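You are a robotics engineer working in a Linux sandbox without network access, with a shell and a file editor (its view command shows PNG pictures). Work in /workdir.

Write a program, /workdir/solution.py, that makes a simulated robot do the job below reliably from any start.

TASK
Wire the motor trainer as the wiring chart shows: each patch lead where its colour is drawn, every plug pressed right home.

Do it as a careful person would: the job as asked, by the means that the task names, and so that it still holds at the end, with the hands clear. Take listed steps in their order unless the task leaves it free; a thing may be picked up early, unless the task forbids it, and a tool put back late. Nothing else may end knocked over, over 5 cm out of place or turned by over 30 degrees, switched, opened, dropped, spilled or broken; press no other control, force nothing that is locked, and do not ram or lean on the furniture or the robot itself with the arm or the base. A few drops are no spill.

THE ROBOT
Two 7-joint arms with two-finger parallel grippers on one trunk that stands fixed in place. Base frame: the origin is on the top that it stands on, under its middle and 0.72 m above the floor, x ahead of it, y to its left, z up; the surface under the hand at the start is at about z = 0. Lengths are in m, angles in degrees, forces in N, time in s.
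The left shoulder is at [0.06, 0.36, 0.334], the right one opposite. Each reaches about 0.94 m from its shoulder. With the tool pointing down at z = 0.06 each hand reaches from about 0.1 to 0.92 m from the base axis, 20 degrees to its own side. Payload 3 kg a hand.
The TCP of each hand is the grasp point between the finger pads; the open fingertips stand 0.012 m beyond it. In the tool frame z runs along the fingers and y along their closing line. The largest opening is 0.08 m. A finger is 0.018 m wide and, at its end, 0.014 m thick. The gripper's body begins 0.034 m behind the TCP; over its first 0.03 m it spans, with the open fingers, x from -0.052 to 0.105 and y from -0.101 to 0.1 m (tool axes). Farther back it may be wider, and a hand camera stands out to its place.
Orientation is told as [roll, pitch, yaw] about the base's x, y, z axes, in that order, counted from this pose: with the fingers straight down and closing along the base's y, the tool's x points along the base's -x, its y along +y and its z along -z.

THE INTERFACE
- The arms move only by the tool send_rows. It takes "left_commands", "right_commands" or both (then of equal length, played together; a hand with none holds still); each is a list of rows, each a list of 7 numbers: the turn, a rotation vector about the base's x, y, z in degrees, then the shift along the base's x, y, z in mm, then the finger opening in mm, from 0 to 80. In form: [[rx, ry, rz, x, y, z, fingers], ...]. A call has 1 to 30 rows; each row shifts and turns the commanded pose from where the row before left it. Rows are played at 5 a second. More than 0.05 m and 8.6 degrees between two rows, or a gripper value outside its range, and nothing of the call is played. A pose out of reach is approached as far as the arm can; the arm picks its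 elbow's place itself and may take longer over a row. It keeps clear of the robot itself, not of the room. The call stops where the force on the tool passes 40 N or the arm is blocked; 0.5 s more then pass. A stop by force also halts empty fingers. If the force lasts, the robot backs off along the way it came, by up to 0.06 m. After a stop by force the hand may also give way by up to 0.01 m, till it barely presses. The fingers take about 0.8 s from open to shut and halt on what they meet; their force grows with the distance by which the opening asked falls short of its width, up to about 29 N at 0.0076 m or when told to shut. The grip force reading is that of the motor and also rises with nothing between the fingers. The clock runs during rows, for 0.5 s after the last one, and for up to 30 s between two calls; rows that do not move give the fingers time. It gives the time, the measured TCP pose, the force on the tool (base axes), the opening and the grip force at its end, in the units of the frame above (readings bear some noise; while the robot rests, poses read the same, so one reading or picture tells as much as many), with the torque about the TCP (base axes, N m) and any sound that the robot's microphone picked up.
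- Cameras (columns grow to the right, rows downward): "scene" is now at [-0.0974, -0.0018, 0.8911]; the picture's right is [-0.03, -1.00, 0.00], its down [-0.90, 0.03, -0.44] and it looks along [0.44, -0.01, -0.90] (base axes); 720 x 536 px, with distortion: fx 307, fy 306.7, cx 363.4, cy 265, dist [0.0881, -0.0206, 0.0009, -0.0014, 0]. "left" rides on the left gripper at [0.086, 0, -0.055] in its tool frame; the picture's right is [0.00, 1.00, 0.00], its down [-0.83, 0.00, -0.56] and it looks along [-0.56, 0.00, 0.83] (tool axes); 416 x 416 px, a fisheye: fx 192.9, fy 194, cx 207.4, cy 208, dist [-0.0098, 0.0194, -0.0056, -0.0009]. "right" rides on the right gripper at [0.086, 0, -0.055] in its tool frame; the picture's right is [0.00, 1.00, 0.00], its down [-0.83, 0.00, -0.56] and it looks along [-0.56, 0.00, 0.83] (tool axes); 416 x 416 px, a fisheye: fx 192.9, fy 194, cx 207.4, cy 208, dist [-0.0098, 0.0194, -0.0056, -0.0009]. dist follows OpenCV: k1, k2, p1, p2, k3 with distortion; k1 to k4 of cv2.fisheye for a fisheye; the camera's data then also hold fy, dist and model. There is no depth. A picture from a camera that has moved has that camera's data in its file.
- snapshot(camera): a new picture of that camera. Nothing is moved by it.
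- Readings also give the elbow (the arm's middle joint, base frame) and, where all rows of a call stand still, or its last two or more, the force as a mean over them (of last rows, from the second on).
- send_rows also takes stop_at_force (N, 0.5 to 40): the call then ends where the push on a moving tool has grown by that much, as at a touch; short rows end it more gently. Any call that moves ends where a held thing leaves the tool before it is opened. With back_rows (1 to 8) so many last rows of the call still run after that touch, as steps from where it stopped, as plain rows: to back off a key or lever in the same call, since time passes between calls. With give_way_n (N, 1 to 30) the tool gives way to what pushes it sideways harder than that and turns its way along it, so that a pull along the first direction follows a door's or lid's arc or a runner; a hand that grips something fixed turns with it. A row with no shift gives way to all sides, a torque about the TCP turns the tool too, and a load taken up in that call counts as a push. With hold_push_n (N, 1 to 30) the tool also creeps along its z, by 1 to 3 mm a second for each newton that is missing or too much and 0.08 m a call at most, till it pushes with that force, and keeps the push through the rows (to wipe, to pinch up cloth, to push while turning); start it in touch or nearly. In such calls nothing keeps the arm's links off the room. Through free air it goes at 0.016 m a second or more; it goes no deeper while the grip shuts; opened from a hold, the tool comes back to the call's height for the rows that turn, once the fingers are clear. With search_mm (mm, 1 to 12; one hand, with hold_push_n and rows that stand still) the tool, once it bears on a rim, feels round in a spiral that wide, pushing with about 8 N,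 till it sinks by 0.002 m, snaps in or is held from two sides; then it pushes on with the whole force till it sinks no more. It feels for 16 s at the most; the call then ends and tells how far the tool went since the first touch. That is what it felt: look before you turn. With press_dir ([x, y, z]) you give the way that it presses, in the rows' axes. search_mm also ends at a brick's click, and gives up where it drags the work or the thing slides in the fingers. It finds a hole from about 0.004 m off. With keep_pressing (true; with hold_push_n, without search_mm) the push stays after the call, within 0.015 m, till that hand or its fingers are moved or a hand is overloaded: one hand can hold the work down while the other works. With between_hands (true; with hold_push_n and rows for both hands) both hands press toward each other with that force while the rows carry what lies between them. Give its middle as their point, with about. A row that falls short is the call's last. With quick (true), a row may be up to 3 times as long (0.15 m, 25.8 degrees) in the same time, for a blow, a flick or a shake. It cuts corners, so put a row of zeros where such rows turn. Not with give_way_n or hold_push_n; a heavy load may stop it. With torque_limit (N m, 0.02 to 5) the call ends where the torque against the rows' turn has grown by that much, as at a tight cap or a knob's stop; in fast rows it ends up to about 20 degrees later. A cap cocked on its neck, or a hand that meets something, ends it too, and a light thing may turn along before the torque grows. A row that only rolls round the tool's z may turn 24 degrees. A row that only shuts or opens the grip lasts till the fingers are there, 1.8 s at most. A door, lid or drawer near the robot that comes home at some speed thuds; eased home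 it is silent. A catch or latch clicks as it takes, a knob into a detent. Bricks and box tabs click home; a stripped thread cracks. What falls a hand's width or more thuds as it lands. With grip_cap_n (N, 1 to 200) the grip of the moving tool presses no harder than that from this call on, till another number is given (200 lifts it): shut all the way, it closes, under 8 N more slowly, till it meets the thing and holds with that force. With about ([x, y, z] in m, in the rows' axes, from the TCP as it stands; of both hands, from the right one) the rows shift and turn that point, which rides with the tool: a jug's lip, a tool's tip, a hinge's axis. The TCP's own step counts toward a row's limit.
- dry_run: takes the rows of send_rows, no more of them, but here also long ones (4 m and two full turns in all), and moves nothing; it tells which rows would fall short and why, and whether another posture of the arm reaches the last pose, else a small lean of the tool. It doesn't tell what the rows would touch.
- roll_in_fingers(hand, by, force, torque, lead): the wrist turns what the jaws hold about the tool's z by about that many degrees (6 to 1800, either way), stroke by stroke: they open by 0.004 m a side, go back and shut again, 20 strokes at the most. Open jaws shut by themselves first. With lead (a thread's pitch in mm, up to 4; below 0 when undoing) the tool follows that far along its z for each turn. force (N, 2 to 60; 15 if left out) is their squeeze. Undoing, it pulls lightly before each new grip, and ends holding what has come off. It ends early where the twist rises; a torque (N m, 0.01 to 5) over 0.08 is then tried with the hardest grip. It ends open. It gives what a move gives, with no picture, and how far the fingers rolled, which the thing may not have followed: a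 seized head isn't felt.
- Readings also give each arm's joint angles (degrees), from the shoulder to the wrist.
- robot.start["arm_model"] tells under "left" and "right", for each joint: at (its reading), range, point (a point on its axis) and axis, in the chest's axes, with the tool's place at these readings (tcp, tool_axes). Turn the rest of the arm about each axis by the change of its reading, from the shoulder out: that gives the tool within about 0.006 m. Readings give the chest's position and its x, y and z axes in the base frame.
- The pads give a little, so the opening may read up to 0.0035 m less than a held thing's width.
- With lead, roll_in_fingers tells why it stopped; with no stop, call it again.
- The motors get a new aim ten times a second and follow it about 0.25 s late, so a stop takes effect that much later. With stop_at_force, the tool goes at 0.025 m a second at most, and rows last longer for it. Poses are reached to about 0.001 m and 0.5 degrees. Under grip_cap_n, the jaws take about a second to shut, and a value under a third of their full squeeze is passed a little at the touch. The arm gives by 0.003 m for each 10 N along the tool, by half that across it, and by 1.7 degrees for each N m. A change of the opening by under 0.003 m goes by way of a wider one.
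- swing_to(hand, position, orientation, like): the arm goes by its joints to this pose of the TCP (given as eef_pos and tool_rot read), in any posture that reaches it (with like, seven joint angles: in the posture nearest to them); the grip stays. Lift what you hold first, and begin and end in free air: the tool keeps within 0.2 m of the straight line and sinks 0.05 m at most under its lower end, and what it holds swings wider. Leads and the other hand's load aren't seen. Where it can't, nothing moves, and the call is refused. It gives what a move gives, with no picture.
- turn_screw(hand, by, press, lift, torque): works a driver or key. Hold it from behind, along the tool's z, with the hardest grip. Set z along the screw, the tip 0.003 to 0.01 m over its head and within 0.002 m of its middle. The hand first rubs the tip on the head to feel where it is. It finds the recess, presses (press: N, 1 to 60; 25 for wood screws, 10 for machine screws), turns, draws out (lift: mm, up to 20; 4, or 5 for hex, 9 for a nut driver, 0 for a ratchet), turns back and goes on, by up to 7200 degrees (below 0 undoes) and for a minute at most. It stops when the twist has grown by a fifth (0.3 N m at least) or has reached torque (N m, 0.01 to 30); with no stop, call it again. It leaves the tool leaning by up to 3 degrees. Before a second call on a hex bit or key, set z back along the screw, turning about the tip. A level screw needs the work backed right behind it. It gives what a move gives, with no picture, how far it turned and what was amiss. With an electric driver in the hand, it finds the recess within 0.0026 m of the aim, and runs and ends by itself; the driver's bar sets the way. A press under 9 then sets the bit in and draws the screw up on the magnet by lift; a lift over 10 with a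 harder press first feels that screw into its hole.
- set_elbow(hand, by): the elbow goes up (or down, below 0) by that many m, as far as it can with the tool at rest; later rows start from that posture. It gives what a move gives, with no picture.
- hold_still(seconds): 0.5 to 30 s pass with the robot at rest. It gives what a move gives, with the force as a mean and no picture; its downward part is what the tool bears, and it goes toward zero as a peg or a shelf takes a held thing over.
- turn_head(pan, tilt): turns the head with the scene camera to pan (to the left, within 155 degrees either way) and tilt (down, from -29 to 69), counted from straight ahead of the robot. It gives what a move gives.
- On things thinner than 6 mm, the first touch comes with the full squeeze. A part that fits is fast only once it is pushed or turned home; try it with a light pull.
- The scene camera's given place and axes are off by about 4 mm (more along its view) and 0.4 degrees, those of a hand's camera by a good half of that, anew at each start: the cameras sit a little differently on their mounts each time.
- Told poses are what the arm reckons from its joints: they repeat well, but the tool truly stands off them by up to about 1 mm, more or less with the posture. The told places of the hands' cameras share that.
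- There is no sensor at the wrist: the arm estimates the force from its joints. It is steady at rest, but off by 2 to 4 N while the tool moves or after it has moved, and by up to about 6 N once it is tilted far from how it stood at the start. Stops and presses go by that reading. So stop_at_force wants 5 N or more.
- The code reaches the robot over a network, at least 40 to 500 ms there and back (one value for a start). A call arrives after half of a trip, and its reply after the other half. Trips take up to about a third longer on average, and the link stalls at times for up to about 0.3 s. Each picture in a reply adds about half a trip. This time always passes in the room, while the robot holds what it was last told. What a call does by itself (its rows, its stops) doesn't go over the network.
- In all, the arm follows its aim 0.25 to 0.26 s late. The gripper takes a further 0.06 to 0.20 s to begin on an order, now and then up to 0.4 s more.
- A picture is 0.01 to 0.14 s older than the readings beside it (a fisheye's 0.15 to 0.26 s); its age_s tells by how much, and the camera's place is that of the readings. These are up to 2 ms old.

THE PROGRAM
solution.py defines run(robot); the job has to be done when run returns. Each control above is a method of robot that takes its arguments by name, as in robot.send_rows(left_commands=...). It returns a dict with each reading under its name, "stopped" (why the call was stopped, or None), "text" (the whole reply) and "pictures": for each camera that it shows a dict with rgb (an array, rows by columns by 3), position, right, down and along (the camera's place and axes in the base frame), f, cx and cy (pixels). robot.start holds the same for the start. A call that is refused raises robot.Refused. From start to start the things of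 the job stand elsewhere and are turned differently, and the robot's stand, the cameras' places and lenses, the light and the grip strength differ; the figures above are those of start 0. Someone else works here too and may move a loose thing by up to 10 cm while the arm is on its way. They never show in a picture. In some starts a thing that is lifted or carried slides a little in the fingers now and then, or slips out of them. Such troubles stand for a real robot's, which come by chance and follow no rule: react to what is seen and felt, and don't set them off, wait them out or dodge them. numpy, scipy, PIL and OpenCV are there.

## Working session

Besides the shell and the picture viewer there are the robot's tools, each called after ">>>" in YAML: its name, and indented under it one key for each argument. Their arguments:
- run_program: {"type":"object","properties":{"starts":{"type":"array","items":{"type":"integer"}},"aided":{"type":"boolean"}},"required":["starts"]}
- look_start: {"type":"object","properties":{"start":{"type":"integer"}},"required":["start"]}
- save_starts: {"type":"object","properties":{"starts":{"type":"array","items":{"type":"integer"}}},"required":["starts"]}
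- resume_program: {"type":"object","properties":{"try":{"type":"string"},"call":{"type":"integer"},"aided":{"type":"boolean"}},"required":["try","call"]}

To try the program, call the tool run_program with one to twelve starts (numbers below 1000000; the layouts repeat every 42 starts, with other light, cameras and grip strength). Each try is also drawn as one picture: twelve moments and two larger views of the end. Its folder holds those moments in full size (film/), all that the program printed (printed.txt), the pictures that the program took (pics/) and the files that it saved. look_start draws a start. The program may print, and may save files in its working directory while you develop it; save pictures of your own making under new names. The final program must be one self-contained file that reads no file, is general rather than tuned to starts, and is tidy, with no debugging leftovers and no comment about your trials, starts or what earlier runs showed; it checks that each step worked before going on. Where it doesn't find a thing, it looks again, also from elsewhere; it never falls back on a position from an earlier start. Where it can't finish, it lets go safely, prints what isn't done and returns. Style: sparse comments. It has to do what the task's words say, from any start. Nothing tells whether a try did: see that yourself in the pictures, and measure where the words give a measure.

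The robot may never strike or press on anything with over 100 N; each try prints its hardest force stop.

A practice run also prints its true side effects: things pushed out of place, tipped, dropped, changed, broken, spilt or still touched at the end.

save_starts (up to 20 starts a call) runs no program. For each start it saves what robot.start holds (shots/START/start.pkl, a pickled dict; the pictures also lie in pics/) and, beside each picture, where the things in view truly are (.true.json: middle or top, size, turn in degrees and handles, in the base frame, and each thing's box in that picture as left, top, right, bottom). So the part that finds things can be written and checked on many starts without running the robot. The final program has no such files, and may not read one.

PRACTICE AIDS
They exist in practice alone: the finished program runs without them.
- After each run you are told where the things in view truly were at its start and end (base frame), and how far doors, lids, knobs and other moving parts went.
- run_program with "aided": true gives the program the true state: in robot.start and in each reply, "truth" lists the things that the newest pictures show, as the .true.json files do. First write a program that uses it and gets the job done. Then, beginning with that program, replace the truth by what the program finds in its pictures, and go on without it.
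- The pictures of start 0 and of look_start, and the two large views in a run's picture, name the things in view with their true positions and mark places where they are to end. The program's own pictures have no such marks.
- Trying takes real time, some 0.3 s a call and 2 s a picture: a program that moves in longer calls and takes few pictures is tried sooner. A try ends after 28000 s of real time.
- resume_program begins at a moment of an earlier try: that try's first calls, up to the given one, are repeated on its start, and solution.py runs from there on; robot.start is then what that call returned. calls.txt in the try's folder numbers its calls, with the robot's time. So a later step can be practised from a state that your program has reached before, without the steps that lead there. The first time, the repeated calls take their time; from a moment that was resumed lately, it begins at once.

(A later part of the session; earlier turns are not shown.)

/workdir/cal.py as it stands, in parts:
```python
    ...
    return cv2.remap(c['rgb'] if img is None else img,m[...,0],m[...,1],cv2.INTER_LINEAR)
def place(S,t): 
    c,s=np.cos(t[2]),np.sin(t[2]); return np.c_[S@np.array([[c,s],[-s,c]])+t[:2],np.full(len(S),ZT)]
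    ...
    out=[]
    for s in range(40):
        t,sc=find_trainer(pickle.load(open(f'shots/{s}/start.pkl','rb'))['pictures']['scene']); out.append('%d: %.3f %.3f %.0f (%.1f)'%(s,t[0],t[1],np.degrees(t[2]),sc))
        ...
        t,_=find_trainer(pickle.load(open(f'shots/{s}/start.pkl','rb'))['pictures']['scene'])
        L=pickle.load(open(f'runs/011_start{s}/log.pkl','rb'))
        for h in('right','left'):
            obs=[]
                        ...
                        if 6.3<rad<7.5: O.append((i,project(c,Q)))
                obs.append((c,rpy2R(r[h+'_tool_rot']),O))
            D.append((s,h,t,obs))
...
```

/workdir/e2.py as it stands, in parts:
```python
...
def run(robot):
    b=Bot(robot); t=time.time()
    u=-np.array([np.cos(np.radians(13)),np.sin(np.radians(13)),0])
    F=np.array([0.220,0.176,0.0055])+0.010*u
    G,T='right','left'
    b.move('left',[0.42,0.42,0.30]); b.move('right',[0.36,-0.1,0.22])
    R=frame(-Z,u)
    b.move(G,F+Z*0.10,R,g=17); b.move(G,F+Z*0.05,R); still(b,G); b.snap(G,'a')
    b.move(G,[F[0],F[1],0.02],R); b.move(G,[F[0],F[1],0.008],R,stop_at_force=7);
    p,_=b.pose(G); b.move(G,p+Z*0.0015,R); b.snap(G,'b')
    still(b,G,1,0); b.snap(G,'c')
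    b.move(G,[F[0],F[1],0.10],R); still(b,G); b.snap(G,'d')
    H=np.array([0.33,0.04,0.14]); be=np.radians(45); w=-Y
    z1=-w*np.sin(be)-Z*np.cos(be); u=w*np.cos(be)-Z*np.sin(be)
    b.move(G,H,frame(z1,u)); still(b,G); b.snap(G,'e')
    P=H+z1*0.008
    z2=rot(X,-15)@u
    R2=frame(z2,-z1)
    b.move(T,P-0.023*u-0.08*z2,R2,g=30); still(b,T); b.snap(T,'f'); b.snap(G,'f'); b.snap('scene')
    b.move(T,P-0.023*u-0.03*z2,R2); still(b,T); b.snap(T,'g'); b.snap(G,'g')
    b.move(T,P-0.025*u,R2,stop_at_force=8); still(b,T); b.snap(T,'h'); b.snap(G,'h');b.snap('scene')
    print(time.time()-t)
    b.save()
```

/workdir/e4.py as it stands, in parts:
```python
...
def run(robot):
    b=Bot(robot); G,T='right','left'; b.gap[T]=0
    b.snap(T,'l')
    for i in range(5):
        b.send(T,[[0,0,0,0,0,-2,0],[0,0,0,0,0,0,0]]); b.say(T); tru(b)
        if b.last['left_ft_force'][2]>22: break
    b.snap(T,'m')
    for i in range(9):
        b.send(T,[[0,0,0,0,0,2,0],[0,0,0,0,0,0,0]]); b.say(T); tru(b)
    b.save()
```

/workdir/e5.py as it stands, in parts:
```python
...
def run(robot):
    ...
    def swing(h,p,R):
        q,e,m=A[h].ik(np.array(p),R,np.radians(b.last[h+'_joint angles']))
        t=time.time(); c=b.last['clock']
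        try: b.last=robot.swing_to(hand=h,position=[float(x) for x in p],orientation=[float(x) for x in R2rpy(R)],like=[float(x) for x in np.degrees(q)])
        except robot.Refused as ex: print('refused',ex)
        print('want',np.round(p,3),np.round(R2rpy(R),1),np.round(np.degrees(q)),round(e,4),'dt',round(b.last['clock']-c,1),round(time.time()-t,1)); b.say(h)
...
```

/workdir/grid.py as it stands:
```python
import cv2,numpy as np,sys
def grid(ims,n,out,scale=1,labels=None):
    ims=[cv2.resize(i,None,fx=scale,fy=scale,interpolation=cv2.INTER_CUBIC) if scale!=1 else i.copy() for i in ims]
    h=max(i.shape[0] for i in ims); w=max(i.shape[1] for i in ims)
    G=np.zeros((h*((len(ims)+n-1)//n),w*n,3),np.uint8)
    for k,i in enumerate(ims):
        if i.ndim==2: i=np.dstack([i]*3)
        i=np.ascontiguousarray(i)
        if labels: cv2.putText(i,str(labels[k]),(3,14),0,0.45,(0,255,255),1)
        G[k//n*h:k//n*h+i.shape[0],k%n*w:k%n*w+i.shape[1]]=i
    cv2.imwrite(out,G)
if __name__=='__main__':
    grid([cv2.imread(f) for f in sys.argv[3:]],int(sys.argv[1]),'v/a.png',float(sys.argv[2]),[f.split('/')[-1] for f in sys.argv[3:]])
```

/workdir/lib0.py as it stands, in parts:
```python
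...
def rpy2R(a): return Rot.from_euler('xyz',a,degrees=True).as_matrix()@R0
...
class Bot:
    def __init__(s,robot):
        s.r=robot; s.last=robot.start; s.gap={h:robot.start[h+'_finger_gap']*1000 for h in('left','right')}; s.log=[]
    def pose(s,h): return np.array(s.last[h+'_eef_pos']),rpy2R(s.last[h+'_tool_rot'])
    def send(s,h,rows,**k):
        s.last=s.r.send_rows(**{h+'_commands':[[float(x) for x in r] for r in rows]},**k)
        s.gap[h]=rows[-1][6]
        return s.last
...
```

View /workdir/v/a.png

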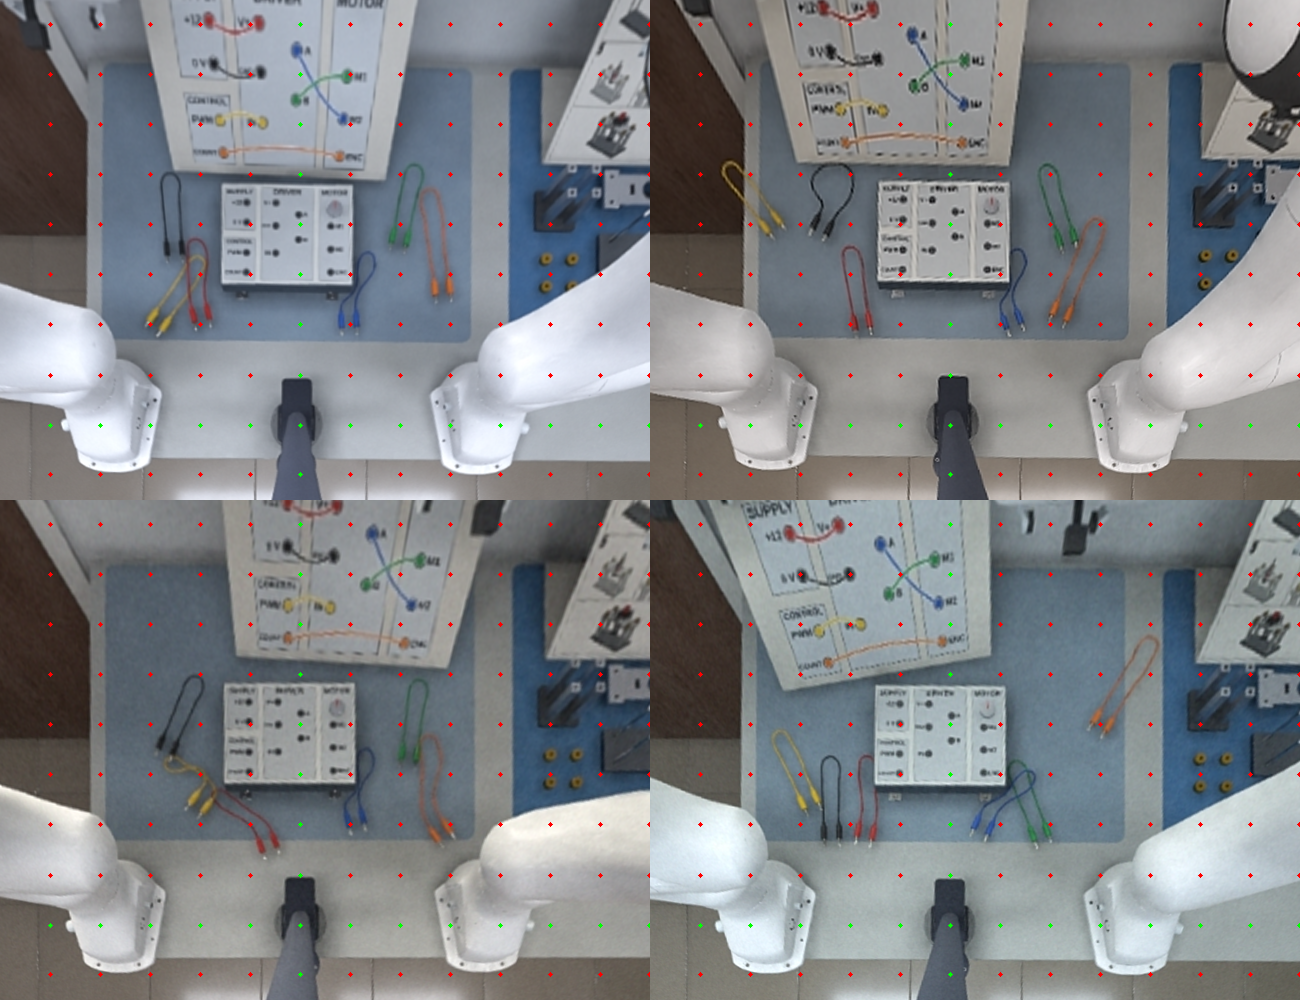

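```bash
cd /workdir; python3 - <<'E'
import re
s=open('cal.py').read()
s=s.replace("obs.append((c,rpy2R(r[h+'_tool_rot']),O))","obs.append((c,camR(c)@camR(st['pictures'][h]).T@rpy2R(st[h+'_tool_rot']),O))")
s=s.replace("        L=pickle.load(open(f'runs/011_start{s}/log.pkl','rb'))\n        for h","        st=pickle.load(open(f'shots/{s}/start.pkl','rb')); L=pickle.load(open(f'runs/011_start{s}/log.pkl','rb'))\n        for h")
s=s.replace("def place(","def camR(c): return np.array([c['right'],c['down'],c['along']]).T\ndef place(")
s=s.replace("for s in range(40):","for s in range(0):")
open('cal.py','w').write(s)
E
python3 cal.py; python3 - <<'E'
from cal import *
np.set_printoptions(precision=4,suppress=True,linewidth=150)
for s in range(0,40,5):
    st=pickle.load(open(f'shots/{s}/start.pkl','rb')); h='left'; c=st['pictures'][h]; R=rpy2R(st[h+'_tool_rot'])
    print(R.T@(c['position']-st[h+'_eef_pos']),R.T@c['along'],R.T@c['right'],c['f'],c['cx'],c['cy'],c['rgb'].shape,st['pictures']['scene']['f'])
E
```

```text
0 right cam mm [-2.356 -1.004  0.296] deg [-0.13   0.075  0.237] trainer [363.867  19.872] -0.19 rms 0.32 52
0 left cam mm [-0.701 -1.952 -2.977] deg [ 0.073 -0.06  -0.373] trainer [365.285  21.701] 0.04 rms 0.37 52
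3 right cam mm [-2.532 -0.256 -1.824] deg [-0.004  0.037  0.046] trainer [365.121  20.007] -0.21 rms 0.33 53
3 left cam mm [ 0.745  2.861 -1.992] deg [-0.068 -0.035 -0.29 ] trainer [365.147  18.552] -0.05 rms 0.32 53
6 right cam mm [ 2.334  0.284 -5.452] deg [-0.139  0.256 -0.214] trainer [363.78  122.356] 0.04 rms 0.23 51
6 left cam mm [ 0.686 -1.059 -3.173] deg [-0.086  0.211 -0.341] trainer [364.835 123.043] 0.14 rms 0.31 50
13 right cam mm [ 3.473  1.333 -4.604] deg [-0.075 -0.027 -0.252] trainer [364.516  19.933] -0.07 rms 0.26 51
13 left cam mm [-2.062 -2.695 -1.093] deg [-0.232  0.067 -0.058] trainer [365.462  20.217] -0.24 rms 0.57 50
17 right cam mm [-1.243 -2.297 -3.027] deg [-0.155  0.172 -0.488] trainer [364.615 121.441] -0.11 rms 0.27 43
17 left cam mm [ 1.063  3.885 -1.258] deg [-0.163  0.019  0.011] trainer [364.05  122.463] -0.21 rms 0.3 50
30 right cam mm [-2.31   0.683  0.331] deg [ 0.151  0.281 -0.117] trainer [314.586  20.118] -0.12 rms 0.3 54
30 left cam mm [ 1.613  0.648 -4.599] deg [ 0.184  0.411 -0.026] trainer [314.484  21.196] -0.08 rms 0.36 54
[[61.1, 79.2], [22.5, 79.2], [-36.5, 78.9], [-75.1, 78.8], [61.4, 22.2], [16.6, 22.1], [-36.3, 21.9], [39.1, -22.5], [-9.6, -22.7], [17.0, -85.7], [-27.6, -85.9], [-72.3, -86.0]]
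[ 0.0853  0.0013 -0.0542] [-0.5623  0.0006  0.827 ] [ 0.0006  1.     -0.0003] 192.9 207.4 208.0 (416, 416, 3) 307.0
[ 0.0855 -0.001  -0.0542] [-0.5629  0.0003  0.8264] [-0.0014  1.     -0.0012] 192.9 207.4 208.0 (416, 416, 3) 354.6
[ 0.085  -0.0011 -0.054 ] [-0.562  -0.0004  0.8271] [-0.0011  1.     -0.0002] 192.9 207.4 208.0 (416, 416, 3) 292.2
[ 0.0858 -0.0008 -0.0541] [-0.5618 -0.0002  0.8272] [0.0009 1.     0.0009] 192.9 207.4 208.0 (416, 416, 3) 276.8
[ 0.0871  0.0002 -0.0538] [-0.5636  0.0007  0.826 ] [-0.0003  1.     -0.0011] 192.9 207.4 208.0 (416, 416, 3) 278.3
[ 0.0861  0.0013 -0.0542] [-0.5629  0.0008  0.8265] [ 0.0005  1.     -0.0007] 192.9 207.4 208.0 (416, 416, 3) 297.6
[ 0.0852  0.0013 -0.0537] [-0.5626 -0.0001  0.8267] [-0.0003  1.     -0.0001] 192.9 207.4 208.0 (416, 416, 3) 314.6
[ 0.0851  0.0014 -0.0539] [-0.5617 -0.0017  0.8273] [0.    1.    0.002] 192.9 207.4 208.0 (416, 416, 3) 263.9
```

View /workdir/v/a.png

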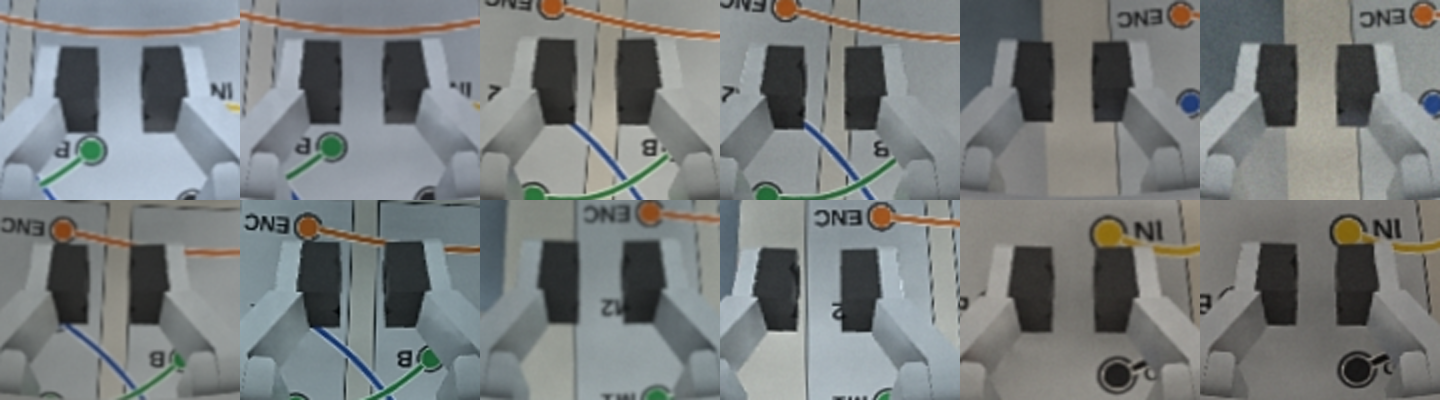

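```bash
cd /workdir; mkdir -p src; cat > src/a_core.py <<'E'
"""Wires the motor trainer as its chart shows.

The plugs lie flat and have to go in upright: one hand picks a plug up by its
pin, the other takes it over by the body and presses it into its socket.
"""
import cv2
import numpy as np
from scipy.optimize import least_squares, linear_sum_assignment
from scipy.spatial.transform import Rotation

X, Y, Z = np.eye(3)
DOWN = np.diag([-1.0, 1.0, -1.0])
HANDS = ("left", "right")
OTHER = {"left": "right", "right": "left"}

# The trainer's face, measured from its middle (x away from the robot, y to the left).
SOCKETS = {
    "+12": (0.0611, 0.0792), "0 V": (0.0225, 0.0792), "PWM": (-0.0365, 0.0789),
    "COUNT": (-0.0751, 0.0788), "V+": (0.0614, 0.0222), "GND": (0.0166, 0.0221),
    "IN": (-0.0363, 0.0219), "A": (0.0391, -0.0225), "B": (-0.0096, -0.0227),
    "M1": (0.0170, -0.0857), "M2": (-0.0276, -0.0859), "ENC": (-0.0723, -0.0860),
}
NAMES = list(SOCKETS)
LAYOUT = np.array(list(SOCKETS.values()))
SOCKET_TOP = 0.038
TRAINER_HALF = np.array([0.098, 0.129, 0.036])
ROTOR = np.array([0.050, -0.092])

# A plug, measured from the front face of its body.
PIN, BODY, CONE, RADIUS = 0.017, 0.028, 0.008, 0.0055
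CORD = 0.27


class Trouble(Exception):
    """A step did not work out."""


def unit(v):
    v = np.asarray(v, float)
    return v / (np.linalg.norm(v, axis=-1, keepdims=True) + 1e-12)


def norm(v):
    return np.linalg.norm(v, axis=-1)


def turn(axis, degrees):
    return Rotation.from_rotvec(unit(axis) * np.radians(degrees)).as_matrix()


def frame(z, x):
    z = unit(z)
    x = unit(x - z * (x @ z))
    return np.array([x, np.cross(z, x), z]).T


def from_rpy(angles):
    return Rotation.from_euler("xyz", angles, degrees=True).as_matrix() @ DOWN


def angle_between(A, B):
    trace = np.einsum("...ij,...ij->...", A, B)
    return np.degrees(np.arccos(np.clip((trace - 1) / 2, -1, 1)))


def heading(degrees):
    return turn(Z, degrees) @ X


def box_distance(P, low, high):
    d = np.maximum(np.asarray(low) - P, P - np.asarray(high))
    return norm(np.maximum(d, 0)) + np.minimum(d.max(-1), 0)


def post_distance(P, xy, top):
    return np.hypot(norm(P[..., :2] - xy), np.maximum(P[..., 2] - top, 0))


def hand_spheres(gap):
    """Spheres (x, y, z, radius) that fill the gripper, in the tool frame."""
    s = [(x, y, -0.047, 0.013) for x in (-0.008, 0.008) for y in np.linspace(-0.088, 0.088, 11)]
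    s += [(0, y, -0.075, 0.031) for y in np.linspace(-0.072, 0.072, 5)]
    s += [(-0.038, y, z, 0.015) for y in (-0.008, 0.008) for z in (-0.053, -0.078)]
    s += [(0.086, 0, -0.055, 0.021), (0.06, 0, -0.085, 0.014)]
    s += [(0, 0, -0.13, 0.047), (0, 0.055, -0.135, 0.027), (0, -0.055, -0.135, 0.027)]
    for side in (-1, 1):
        s += [(x, side * (gap / 2 + 0.017), -0.026, 0.009) for x in (-0.003, 0.003)]
        s += [(x, side * (gap / 2 + 0.011), -0.011, 0.007) for x in (-0.003, 0.003)]
        s += [(x, side * (gap / 2 + y), z, 0.004)
              for x in (-0.005, 0.005) for y in (0.004, 0.010) for z in (0.0, 0.008)]
    return np.array(s)


class Arm:
    """Kinematics of one arm, for many postures at once."""

    def __init__(self, start, hand):
        model = start["arm_model"][hand]
        chest = np.array(start["chest position"])
        axes = np.array(start["chest axes"])
        self.q0 = np.radians(model["at"])
        self.limits = np.radians(model["range"])
        self.mid = self.limits.mean(1)
        self.half = self.limits[:, 1] - self.mid
        self.points = np.array(model["point"]) @ axes + chest
        self.axes = unit(np.array(model["axis"]) @ axes)
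        self.tcp = np.array(model["tcp"]) @ axes + chest
        self.tool = (np.array(model["tool_axes"]) @ axes).T
        self.cross = np.array([np.cross(np.eye(3), a) for a in self.axes])
        self.seeds = np.radians([[q1, q2, q3, 140, q5, 40, 0]
                                 for q1, q2, q3 in ((25, 10, 20), (-25, 35, 75))
                                 for q5 in (-70, 10, 100)])

    def fk(self, Q):
        n = len(Q)
        R, t = np.tile(np.eye(3), (n, 1, 1)), np.zeros((n, 3))
        points, axes = np.empty((n, 7, 3)), np.empty((n, 7, 3))
        for i, K in enumerate(self.cross):
            points[:, i] = R @ self.points[i] + t
            axes[:, i] = R @ self.axes[i]
            d = (Q[:, i] - self.q0[i])[:, None, None]
            R = R @ (np.eye(3) + np.sin(d) * K + (1 - np.cos(d)) * (K @ K))
            t = points[:, i] - R @ self.points[i]
        return R @ self.tcp + t, R @ self.tool, points, axes

    def ik(self, p, R, Q, steps=24, relax=True):
        """Postures for poses (p, R) from seeds Q, and their margin to the joint limits in degrees."""
        Q = np.array(Q, float)
        for step in range(steps):
            tcp, tool, points, axes = self.fk(Q)
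            z = tool[:, :, 2]
            error = np.hstack([p - tcp, 0.3 * (R[:, :, 2] - z)])
            J = np.concatenate([np.cross(axes, tcp[:, None] - points),
                                0.3 * np.cross(axes, z[:, None])], 2)[:, :6]
            drift = np.zeros((len(Q), 6))
            if relax and step < steps - 5:
                u = ((Q - self.mid) / self.half)[:, :6]
                drift = -0.8 * u ** 7 - 0.25 * u * [1, 0.3, 1, 0, 0.3, 0]
            rest = error - np.einsum("nij,ni->nj", J, drift)
            G = np.swapaxes(J, 1, 2) @ J + 1e-4 * np.eye(6)
            dq = drift + (J @ np.linalg.solve(G, rest[..., None]))[..., 0]
            dq *= np.minimum(1, 0.4 / (np.abs(dq).max(1, keepdims=True) + 1e-9))
            Q[:, :6] = np.clip(Q[:, :6] + dq, *self.limits[:6].T)
        tcp, tool, _, axes = self.fk(Q)
        have, want = tool[:, :, 0], R[:, :, 0]
        roll = np.arctan2((np.cross(have, want) * axes[:, 6]).sum(1), (have * want).sum(1))
        Q[:, 6] = (Q[:, 6] + roll - self.mid[6] + np.pi) % (2 * np.pi) - np.pi + self.mid[6]
        margin = np.degrees((self.half - np.abs(Q - self.mid)).min(1))
        missed = norm(p - tcp) + 0.3 * norm(R[:, :, 2] - tool[:, :, 2]) > 0.002
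        return Q, np.where(missed, -90.0, margin)

    def spheres(self, Q, gap):
        """Centres and radii of spheres round the gripper and then round the links."""
        tcp, tool, points, axes = self.fk(Q)
        hand = hand_spheres(gap)
        shoulder, elbow, wrist = points[:, 1], points[:, 3], points[:, 5]
        fore = axes[:, 4] * np.sign(((wrist - elbow) * axes[:, 4]).sum(1))[:, None]
        side, z = axes[:, 5], tool[:, :, 2]
        links = [(tcp - 0.18 * z, 0.05), (tcp - 0.23 * z, 0.052), (wrist, 0.055),
                 (wrist + 0.07 * side, 0.055), (wrist - 0.08 * fore + 0.08 * side, 0.04),
                 (wrist - 0.16 * fore + 0.05 * side, 0.05), (wrist - 0.24 * fore, 0.06),
                 (wrist - 0.31 * fore, 0.06), (elbow + 0.05 * axes[:, 3], 0.06),
                 (elbow - 0.05 * axes[:, 3], 0.06), (0.4 * shoulder + 0.6 * points[:, 2], 0.065),
                 (shoulder + 0.06 * axes[:, 1], 0.065), (shoulder - 0.06 * axes[:, 1], 0.065)]
        centres = np.concatenate([tcp[:, None] + hand[:, :3] @ np.swapaxes(tool, 1, 2),
                                  np.stack([c for c, _ in links], 1)], 1)
        return centres, np.r_[hand[:, 3], [r for _, r in links]]

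    def awkwardness(self, Q):
        tcp, _, points, axes = self.fk(Q)
        J = np.concatenate([np.cross(axes, tcp[:, None] - points), 0.3 * axes], 2)
        weakest = np.sqrt(np.abs(np.linalg.eigvalsh(np.swapaxes(J, 1, 2) @ J)[:, 0]))
        margin = np.degrees(self.half - np.abs(Q - self.mid))
        tight = (np.maximum(1 - margin / [30, 30, 30, 18, 30, 35, 25], 0) ** 2).sum(1)
        return 2 * tight + np.maximum(1 - weakest / 0.05, 0) * 2 + np.maximum(0.55 - points[:, 3, 2], 0) * 5


N_HAND = len(hand_spheres(0))
FINGERS = np.arange(N_HAND) >= N_HAND - 24


class Room:
    """What stands in the arms' way."""

    def __init__(self, bases):
        self.bases = bases
        self.trainer = None
        self.chart = None
        self.filled = {}

    def on_trainer(self, xy, z=SOCKET_TOP):
        xy = np.asarray(xy, float)
        flat = np.concatenate([xy, np.zeros_like(xy[..., :1])], -1)
        return flat @ turn(Z, self.trainer[2]).T + [*self.trainer[:2], z]

    def socket(self, name):
        return self.on_trainer(SOCKETS[name])

    def in_trainer_frame(self, P):
        return (P - [*self.trainer[:2], 0]) @ turn(Z, self.trainer[2])

    def trainer_distance(self, P):
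        return box_distance(self.in_trainer_frame(P), -TRAINER_HALF, TRAINER_HALF)

    def chart_distance(self, P):
        centre, axes = self.chart
        return box_distance((P - centre) @ axes, (-0.165, -0.215, -0.2), (0.165, 0.215, 0.002))

    def distance(self, P, skip=None):
        """Distance from the fixed things other than the table top."""
        d = np.minimum(0.74 - P[..., 0], box_distance(P, (0.15, -2, -1), (1, -0.45, 0.17)))
        d = np.minimum(d, box_distance(P, (0.5, -2, -1), (1, -0.45, 0.32)))
        d = np.minimum(d, box_distance(P, (-0.06, -0.04, 0), (0.062, 0.04, 0.16)))
        d = np.minimum(d, box_distance(P, (-0.15, -0.035, 0), (0.03, 0.035, 1.0)))
        for base in self.bases:
            d = np.minimum(d, post_distance(P, base[:2], 0.26) - 0.072)
        if self.chart is not None:
            d = np.minimum(d, self.chart_distance(P))
        if self.trainer is not None:
            d = np.minimum(d, self.trainer_distance(P))
            d = np.minimum(d, post_distance(P, self.on_trainer(ROTOR)[:2], 0.042) - 0.018)
            for name in self.filled:
                if name != skip:
                    d = np.minimum(d, post_distance(P, self.socket(name)[:2], SOCKET_TOP + 0.032) - RADIUS)
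        return d
E
cat > src/c_motion.py <<'E'


class Mover:
    """Plans and plays the arms' moves and keeps the latest readings."""

    def __init__(self, robot):
        self.robot = robot
        self.now = robot.start
        self.arms = {h: Arm(robot.start, h) for h in HANDS}
        self.room = Room([arm.points[0] for arm in self.arms.values()])
        self.opening = {h: self.gap(h) for h in HANDS}
        self.aim = {h: self.pose(h) for h in HANDS}
        self.rng = np.random.default_rng(0)

    def pose(self, hand):
        return np.array(self.now[hand + "_eef_pos"]), from_rpy(self.now[hand + "_tool_rot"])

    def joints(self, hand):
        return np.radians(self.now[hand + "_joint angles"])

    def gap(self, hand):
        return self.now[hand + "_finger_gap"]

    def force(self, hand):
        return np.array(self.now.get(hand + "_mean force", self.now[hand + "_ft_force"]))

    def clearance(self, hand, Q, gap=None, other=None, meeting=False, skip=None):
        """Free space round the arm at postures Q. The fingers count with 1 cm more than they have."""
        gap = self.opening[hand] if gap is None else gap
        P, r = self.arms[hand].spheres(Q, gap)
        d = np.minimum(self.room.distance(P[:, :-2], skip), P[:, :-2, 2]) - r[:-2]
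        d[:, :N_HAND] += 0.01 * FINGERS
        d[:, N_HAND:] -= 0.008
        own = norm(P[:, :N_HAND + 2, None] - P[:, None, -3:]) - r[:N_HAND + 2, None] - r[-3:]
        free = np.minimum(d.min(1), own.min((1, 2)))
        if other is False:
            return free
        other = self.joints(OTHER[hand]) if other is None else other
        P2, r2 = self.arms[OTHER[hand]].spheres(np.atleast_2d(other), self.opening[OTHER[hand]])
        square = (P * P).sum(2)[:, :, None] + (P2 * P2).sum(2)[:, None] - 2 * P @ np.swapaxes(P2, 1, 2)
        between = np.sqrt(np.abs(square)) - r[:, None] - r2 - 0.012
        if meeting:
            between[:, :N_HAND, :N_HAND] = 1
        return np.minimum(free, between.min((1, 2)))

    def postures(self, hand, poses, near=None, **around):
        """The best posture for each pose, with its cost (infinite where there is none)."""
        arm = self.arms[hand]
        near = self.joints(hand) if near is None else near
        seeds = np.vstack([near, arm.seeds])
        n, k = len(poses), len(seeds)
        p = np.repeat([pose[0] for pose in poses], k, 0)
        R = np.repeat([pose[1] for pose in poses], k, 0)
        Q, margin = arm.ik(p, R, np.tile(seeds, (n, 1)))
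        cost = np.full(n * k, np.inf)
        ok = np.flatnonzero(margin > 3)
        if len(ok):
            free = self.clearance(hand, Q[ok], **around)
            ease = arm.awkwardness(Q[ok]) + 0.15 * norm(Q[ok] - near) + np.maximum(0.02 - free, 0) * 60
            cost[ok] = np.where(free > 0.003, ease, np.inf)
        best = cost.reshape(n, k).argmin(1) + k * np.arange(n)
        return Q[best], cost[best]

    def follow(self, hand, q, p, R):
        """The posture that a short straight move from q to (p, R) ends in, or None."""
        Q, margin = self.arms[hand].ik(p[None], R[None], q[None], steps=10, relax=False)
        return Q[0] if margin[0] > 2 and np.abs(Q[0] - q).max() < 1.3 else None

    def route(self, hand, goal, floor=0.0, anchor=None, reach=CORD, start=None, **around):
        """Postures to swing through, keeping the TCP over `floor` and within `reach` of `anchor`."""
        arm = self.arms[hand]
        start = self.joints(hand) if start is None else start
        t = np.linspace(0, 1, 13)[:, None]
        need = np.clip(self.clearance(hand, np.array([start, goal]), **around) - 0.004, -0.03, 0.015)
        ends = arm.fk(np.array([start, goal]))[0]
        low = np.minimum(ends[:, 2] - 0.005, floor)
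        far = None if anchor is None else np.maximum(norm(ends - anchor) + 0.003, reach).max()

        def passable(A, B, first, last):
            Q = (A[:, None] * (1 - t) + B[:, None] * t).reshape(-1, 7)
            tcp = arm.fk(Q)[0].reshape(len(A), -1, 3)
            ramp = np.clip(1 - 3 * t[:, 0], 0, 1)
            want = 0.015 + first * ramp * (need[0] - 0.015) + last * ramp[::-1] * (need[1] - 0.015)
            lowest = min(low[0] if first else floor, low[1] if last else floor)
            ok = tcp[..., 2].min(1) >= lowest
            if far is not None:
                ok &= norm(tcp - anchor).max(1) <= far
            if ok.any():
                free = self.clearance(hand, Q.reshape(len(A), -1, 7)[ok].reshape(-1, 7), **around)
                ok[ok] = (free.reshape(-1, len(t)) >= want).all(1)
            return ok

        if passable(start[None], goal[None], 1, 1)[0]:
            return [goal]
        for spread in (0.03, 0.06, 0.1, 0.15, 0.2):
            share = self.rng.uniform(0.1, 0.9, (60, 1))
            Q = start * (1 - share) + goal * share
            p, R = arm.fk(Q)[:2]
            p = ends[0] * (1 - share) + ends[1] * share
            p = p + self.rng.normal(size=p.shape) * spread * 0.7 + Z * spread * (1 if far is None else 0.3)
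            via, margin = arm.ik(p, R, Q, steps=12)
            via = via[margin > 5]
            via = via[np.argsort(norm(via - start) + norm(via - goal))]
            if len(via):
                via = via[passable(np.tile(start, (len(via), 1)), via, 1, 0)]
            if len(via):
                via = via[passable(via, np.tile(goal, (len(via), 1)), 0, 1)]
            if len(via):
                return [via[0], goal]
        return None

    def swing(self, hand, goal, **limits):
        path = self.route(hand, goal, **limits)
        if path is None:
            raise Trouble(f"no free way for the {hand} arm")
        for q in path:
            p, R = (a[0] for a in self.arms[hand].fk(q[None])[:2])
            angles = Rotation.from_matrix(R @ DOWN).as_euler("xyz", degrees=True)
            try:
                self.now = self.robot.swing_to(hand=hand, position=p.tolist(), orientation=angles.tolist(),
                                               like=np.degrees(q).tolist())
            except self.robot.Refused:
                self.line(hand, p, R)
            self.aim[hand] = (p, R)
            self.check_arrival(hand)

    def check_arrival(self, hand):
        (p, R), (aim_p, aim_R) = self.pose(hand), self.aim[hand]
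        if self.now["stopped"] or norm(p - aim_p) > 0.006 or angle_between(R, aim_R) > 3:
            self.aim[hand] = (p, R)
            raise Trouble(f"the {hand} arm did not get where it was sent")

    def send(self, hand, rows, **options):
        rows = [[float(v) for v in row] for row in rows]
        try:
            self.now = self.robot.send_rows(**{hand + "_commands": rows}, **options)
        except self.robot.Refused as refusal:
            raise Trouble(str(refusal))
        self.opening[hand] = rows[-1][6] / 1000
        return self.now["stopped"]

    def line(self, hand, p, R=None, gap=None, step=0.025, rest=0, **options):
        """Moves straight. With a force stop among the options, tells whether it touched."""
        p0, R0 = self.aim[hand]
        R = R0 if R is None else R
        gap = 1000 * (self.opening[hand] if gap is None else gap)
        spin = Rotation.from_matrix(R @ R0.T).as_rotvec(degrees=True)
        n = int(np.ceil(max(norm(p - p0) / step, norm(spin) / 7, 1)))
        rows = [[*spin / n, *(p - p0) * 1000 / n, gap]] * n + [[0] * 6 + [gap]] * rest
        for i in range(0, len(rows), 30):
            if self.send(hand, rows[i:i + 30], **options):
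                break
        self.aim[hand] = (p, R)
        if "stop_at_force" in options and self.now["stopped"]:
            way = unit(p - p0)
            self.aim[hand] = (p0 + way * ((self.pose(hand)[0] - p0) @ way), R)
            return True
        self.check_arrival(hand)
        return False

    def shift(self, hand, by, **options):
        return self.line(hand, self.aim[hand][0] + by, **options)

    def settle(self, hand):
        self.send(hand, [[0] * 6 + [1000 * self.opening[hand]]])

    def grip(self, hand, gap, **options):
        self.send(hand, [[0] * 6 + [1000 * gap]] * 2, **options)
        return self.gap(hand)
E
cat > k2.py <<'E'
import pickle,time
exec(open('src/a_core.py').read()); exec(open('src/c_motion.py').read())
class Rb: start=pickle.load(open('shots/0/start.pkl','rb'))
m=Mover(Rb); m.room.trainer=np.array([0.365,0.02,0]); 
np.set_printoptions(precision=0,suppress=True,linewidth=150)
def meet(F,az,be,al,side):
    w=heading(az); b=np.radians(be)
    z1=-w*np.sin(b)-Z*np.cos(b); u=w*np.cos(b)-Z*np.sin(b)
    G=(F+0.011*u-0.007*z1,frame(z1,u))
    n=np.cross(z1,u); n*=np.sign(-n[0])*side
    R=frame(u,n); R=R@turn(Y,-al)
    return G,(F-0.021*u,R)
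for F in ([0.33,0.03,0.14],[0.30,0.10,0.14],[0.36,0.14,0.14]):
  for az in (-110,-90,-70):
    for be in (35,45,55):
        G,T=meet(np.array(F),az,be,15,1)
        t=time.time()
        Q,c=m.postures('right',[G],other=False); Q2,c2=m.postures('left',[T],other=Q[0],meeting=True,gap=0.024)
        print(F,az,be,np.degrees(Q[0]),'%.2f'%c[0],np.degrees(Q2[0]),'%.2f'%c2[0],'%.2f'%(time.time()-t))
E
python3 k2.py
```

```text
[0.33, 0.03, 0.14] -110 35 [ -33.   37.   70.  145. -124.   12.   77.] 0.44 [ 19.  -1.  18. 158. 108.  46. -73.] 0.38 0.02
[0.33, 0.03, 0.14] -110 45 [ -44.   63.   74.  149. -139.   27.   70.] 1.00 [ 23.  -4.  21. 157. 107.  34. -68.] 0.36 0.02
[0.33, 0.03, 0.14] -110 55 [  33.    6.   19.  151.  154.   32. -169.] 1.54 [ 26.  -4.  24. 156. 102.  22. -60.] 0.34 0.02
[0.33, 0.03, 0.14] -90 35 [  29.    6.   27.  147.   97.   16. -128.] 0.48 [ 27.  -5.  18. 161. 140.  37. -81.] 0.66 0.02
[0.33, 0.03, 0.14] -90 45 [  27.    6.   25.  148.  113.   26. -146.] 0.54 [ 23.  -5.  27. 157. 138.  24. -77.] 0.48 0.02
[0.33, 0.03, 0.14] -90 55 [  24.    7.   23.  150.  120.   38. -157.] 0.57 [ 30.  -2.  25. 152. 135.  10. -73.] 0.77 0.02
[0.33, 0.03, 0.14] -70 35 [-38.  43.  72. 151. -36.  10. -49.] 0.35 [ 16.  -6.  35. 161. 164.  32. -84.] inf 0.02
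[0.33, 0.03, 0.14] -70 45 [-37.  43.  78. 153.  21.   4. -99.] 0.43 [ -59.   53.   86.  162. -145.   38. -188.] 1.35 0.02
[0.33, 0.03, 0.14] -70 55 [  20.   11.   22.  146.   91.   46. -150.] 0.51 [ -56.   35.   91.  158. -127.   28. -190.] 0.82 0.02
[0.3, 0.1, 0.14] -110 35 [  -9.   30.   59.  137. -124.   10.   90.] 0.43 [ 20. -11.   9. 169. 101.  51. -74.] 1.40 0.02
[0.3, 0.1, 0.14] -110 45 [ -27.   55.   73.  142. -140.   29.   86.] 0.83 [ -67.   49.  101.  161.  112.   -8. -101.] 1.20 0.02
[0.3, 0.1, 0.14] -110 55 [ -33.   72.   73.  145. -157.   36.   84.] 2.39 [-65.  36. 108. 160. 116.  -8. -96.] 0.91 0.02
[0.3, 0.1, 0.14] -90 35 [ -3.  26.  55. 152. -14. -13. -31.] 0.67 [ -79.   36.  103.  166.  144.   17. -120.] 1.53 0.02
[0.3, 0.1, 0.14] -90 45 [  35.   12.   27.  139.  122.   19. -149.] 0.56 [ -82.   26.  117.  164.  151.   11. -114.] 1.64 0.02
[0.3, 0.1, 0.14] -90 55 [  31.   12.   26.  142.  131.   31. -160.] 0.59 [ 31. -15.  22. 166. 129.  15. -66.] 1.07 0.02
[0.3, 0.1, 0.14] -70 35 [-20.  41.  66. 145. -36.   5. -39.] 0.31 [ 21. -19.  30. 174. 164.  35. -81.] inf 0.02
[0.3, 0.1, 0.14] -70 45 [  28.   13.   29.  140.   90.   29. -138.] 0.49 [  99.  -36.  -77.  170. -159.   24. -165.] 3.64 0.02
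[0.3, 0.1, 0.14] -70 55 [  25.   15.   27.  140.   99.   39. -149.] 0.52 [ -5. -31.  74. 167. 139.  17. -36.] 1.23 0.02
[0.36, 0.14, 0.14] -110 35 [ 30.  23.  28. 142.   1. -16. -19.] 0.79 [  8.  -5.   7. 162.  88.  55. -73.] 0.54 0.02
[0.36, 0.14, 0.14] -110 45 [ -17.   53.   66.  129. -135.   20.   83.] 0.73 [ 12.  -9.  10. 163.  88.  44. -68.] 0.64 0.02
[0.36, 0.14, 0.14] -110 55 [  61.   18.   -2.  130.  157.   25. -165.] 1.80 [ 16. -12.  14. 164.  86.  33. -62.] 0.69 0.02
[0.36, 0.14, 0.14] -90 35 [ -2.  35.  48. 135. -52.  -3.  -3.] 0.30 [ -81.   43.   96.  161.  124.    8. -109.] 0.73 0.02
[0.36, 0.14, 0.14] -90 45 [  32.   21.   27.  128.  109.   16. -139.] 0.52 [ -80.   32.  104.  159.  130.    5. -106.] 0.65 0.02
[0.36, 0.14, 0.14] -90 55 [  30.   21.   26.  130.  122.   27. -155.] 0.57 [-78.  23. 111. 157. 133.  -0. -99.] 0.60 0.02
[0.36, 0.14, 0.14] -70 35 [ -3.  33.  57. 134.  21.  11. -84.] 0.34 [ 23. -13.   9. 171. 149.  37. -84.] 2.27 0.02
[0.36, 0.14, 0.14] -70 45 [  18.   24.   37.  129.   74.   25. -128.] 0.45 [  9. -15.  30. 166. 147.  25. -76.] 1.50 0.02
[0.36, 0.14, 0.14] -70 55 [  21.   24.   30.  128.   88.   36. -142.] 0.49 [ -1. -14.  46. 162. 140.  13. -65.] 0.92 0.02
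```

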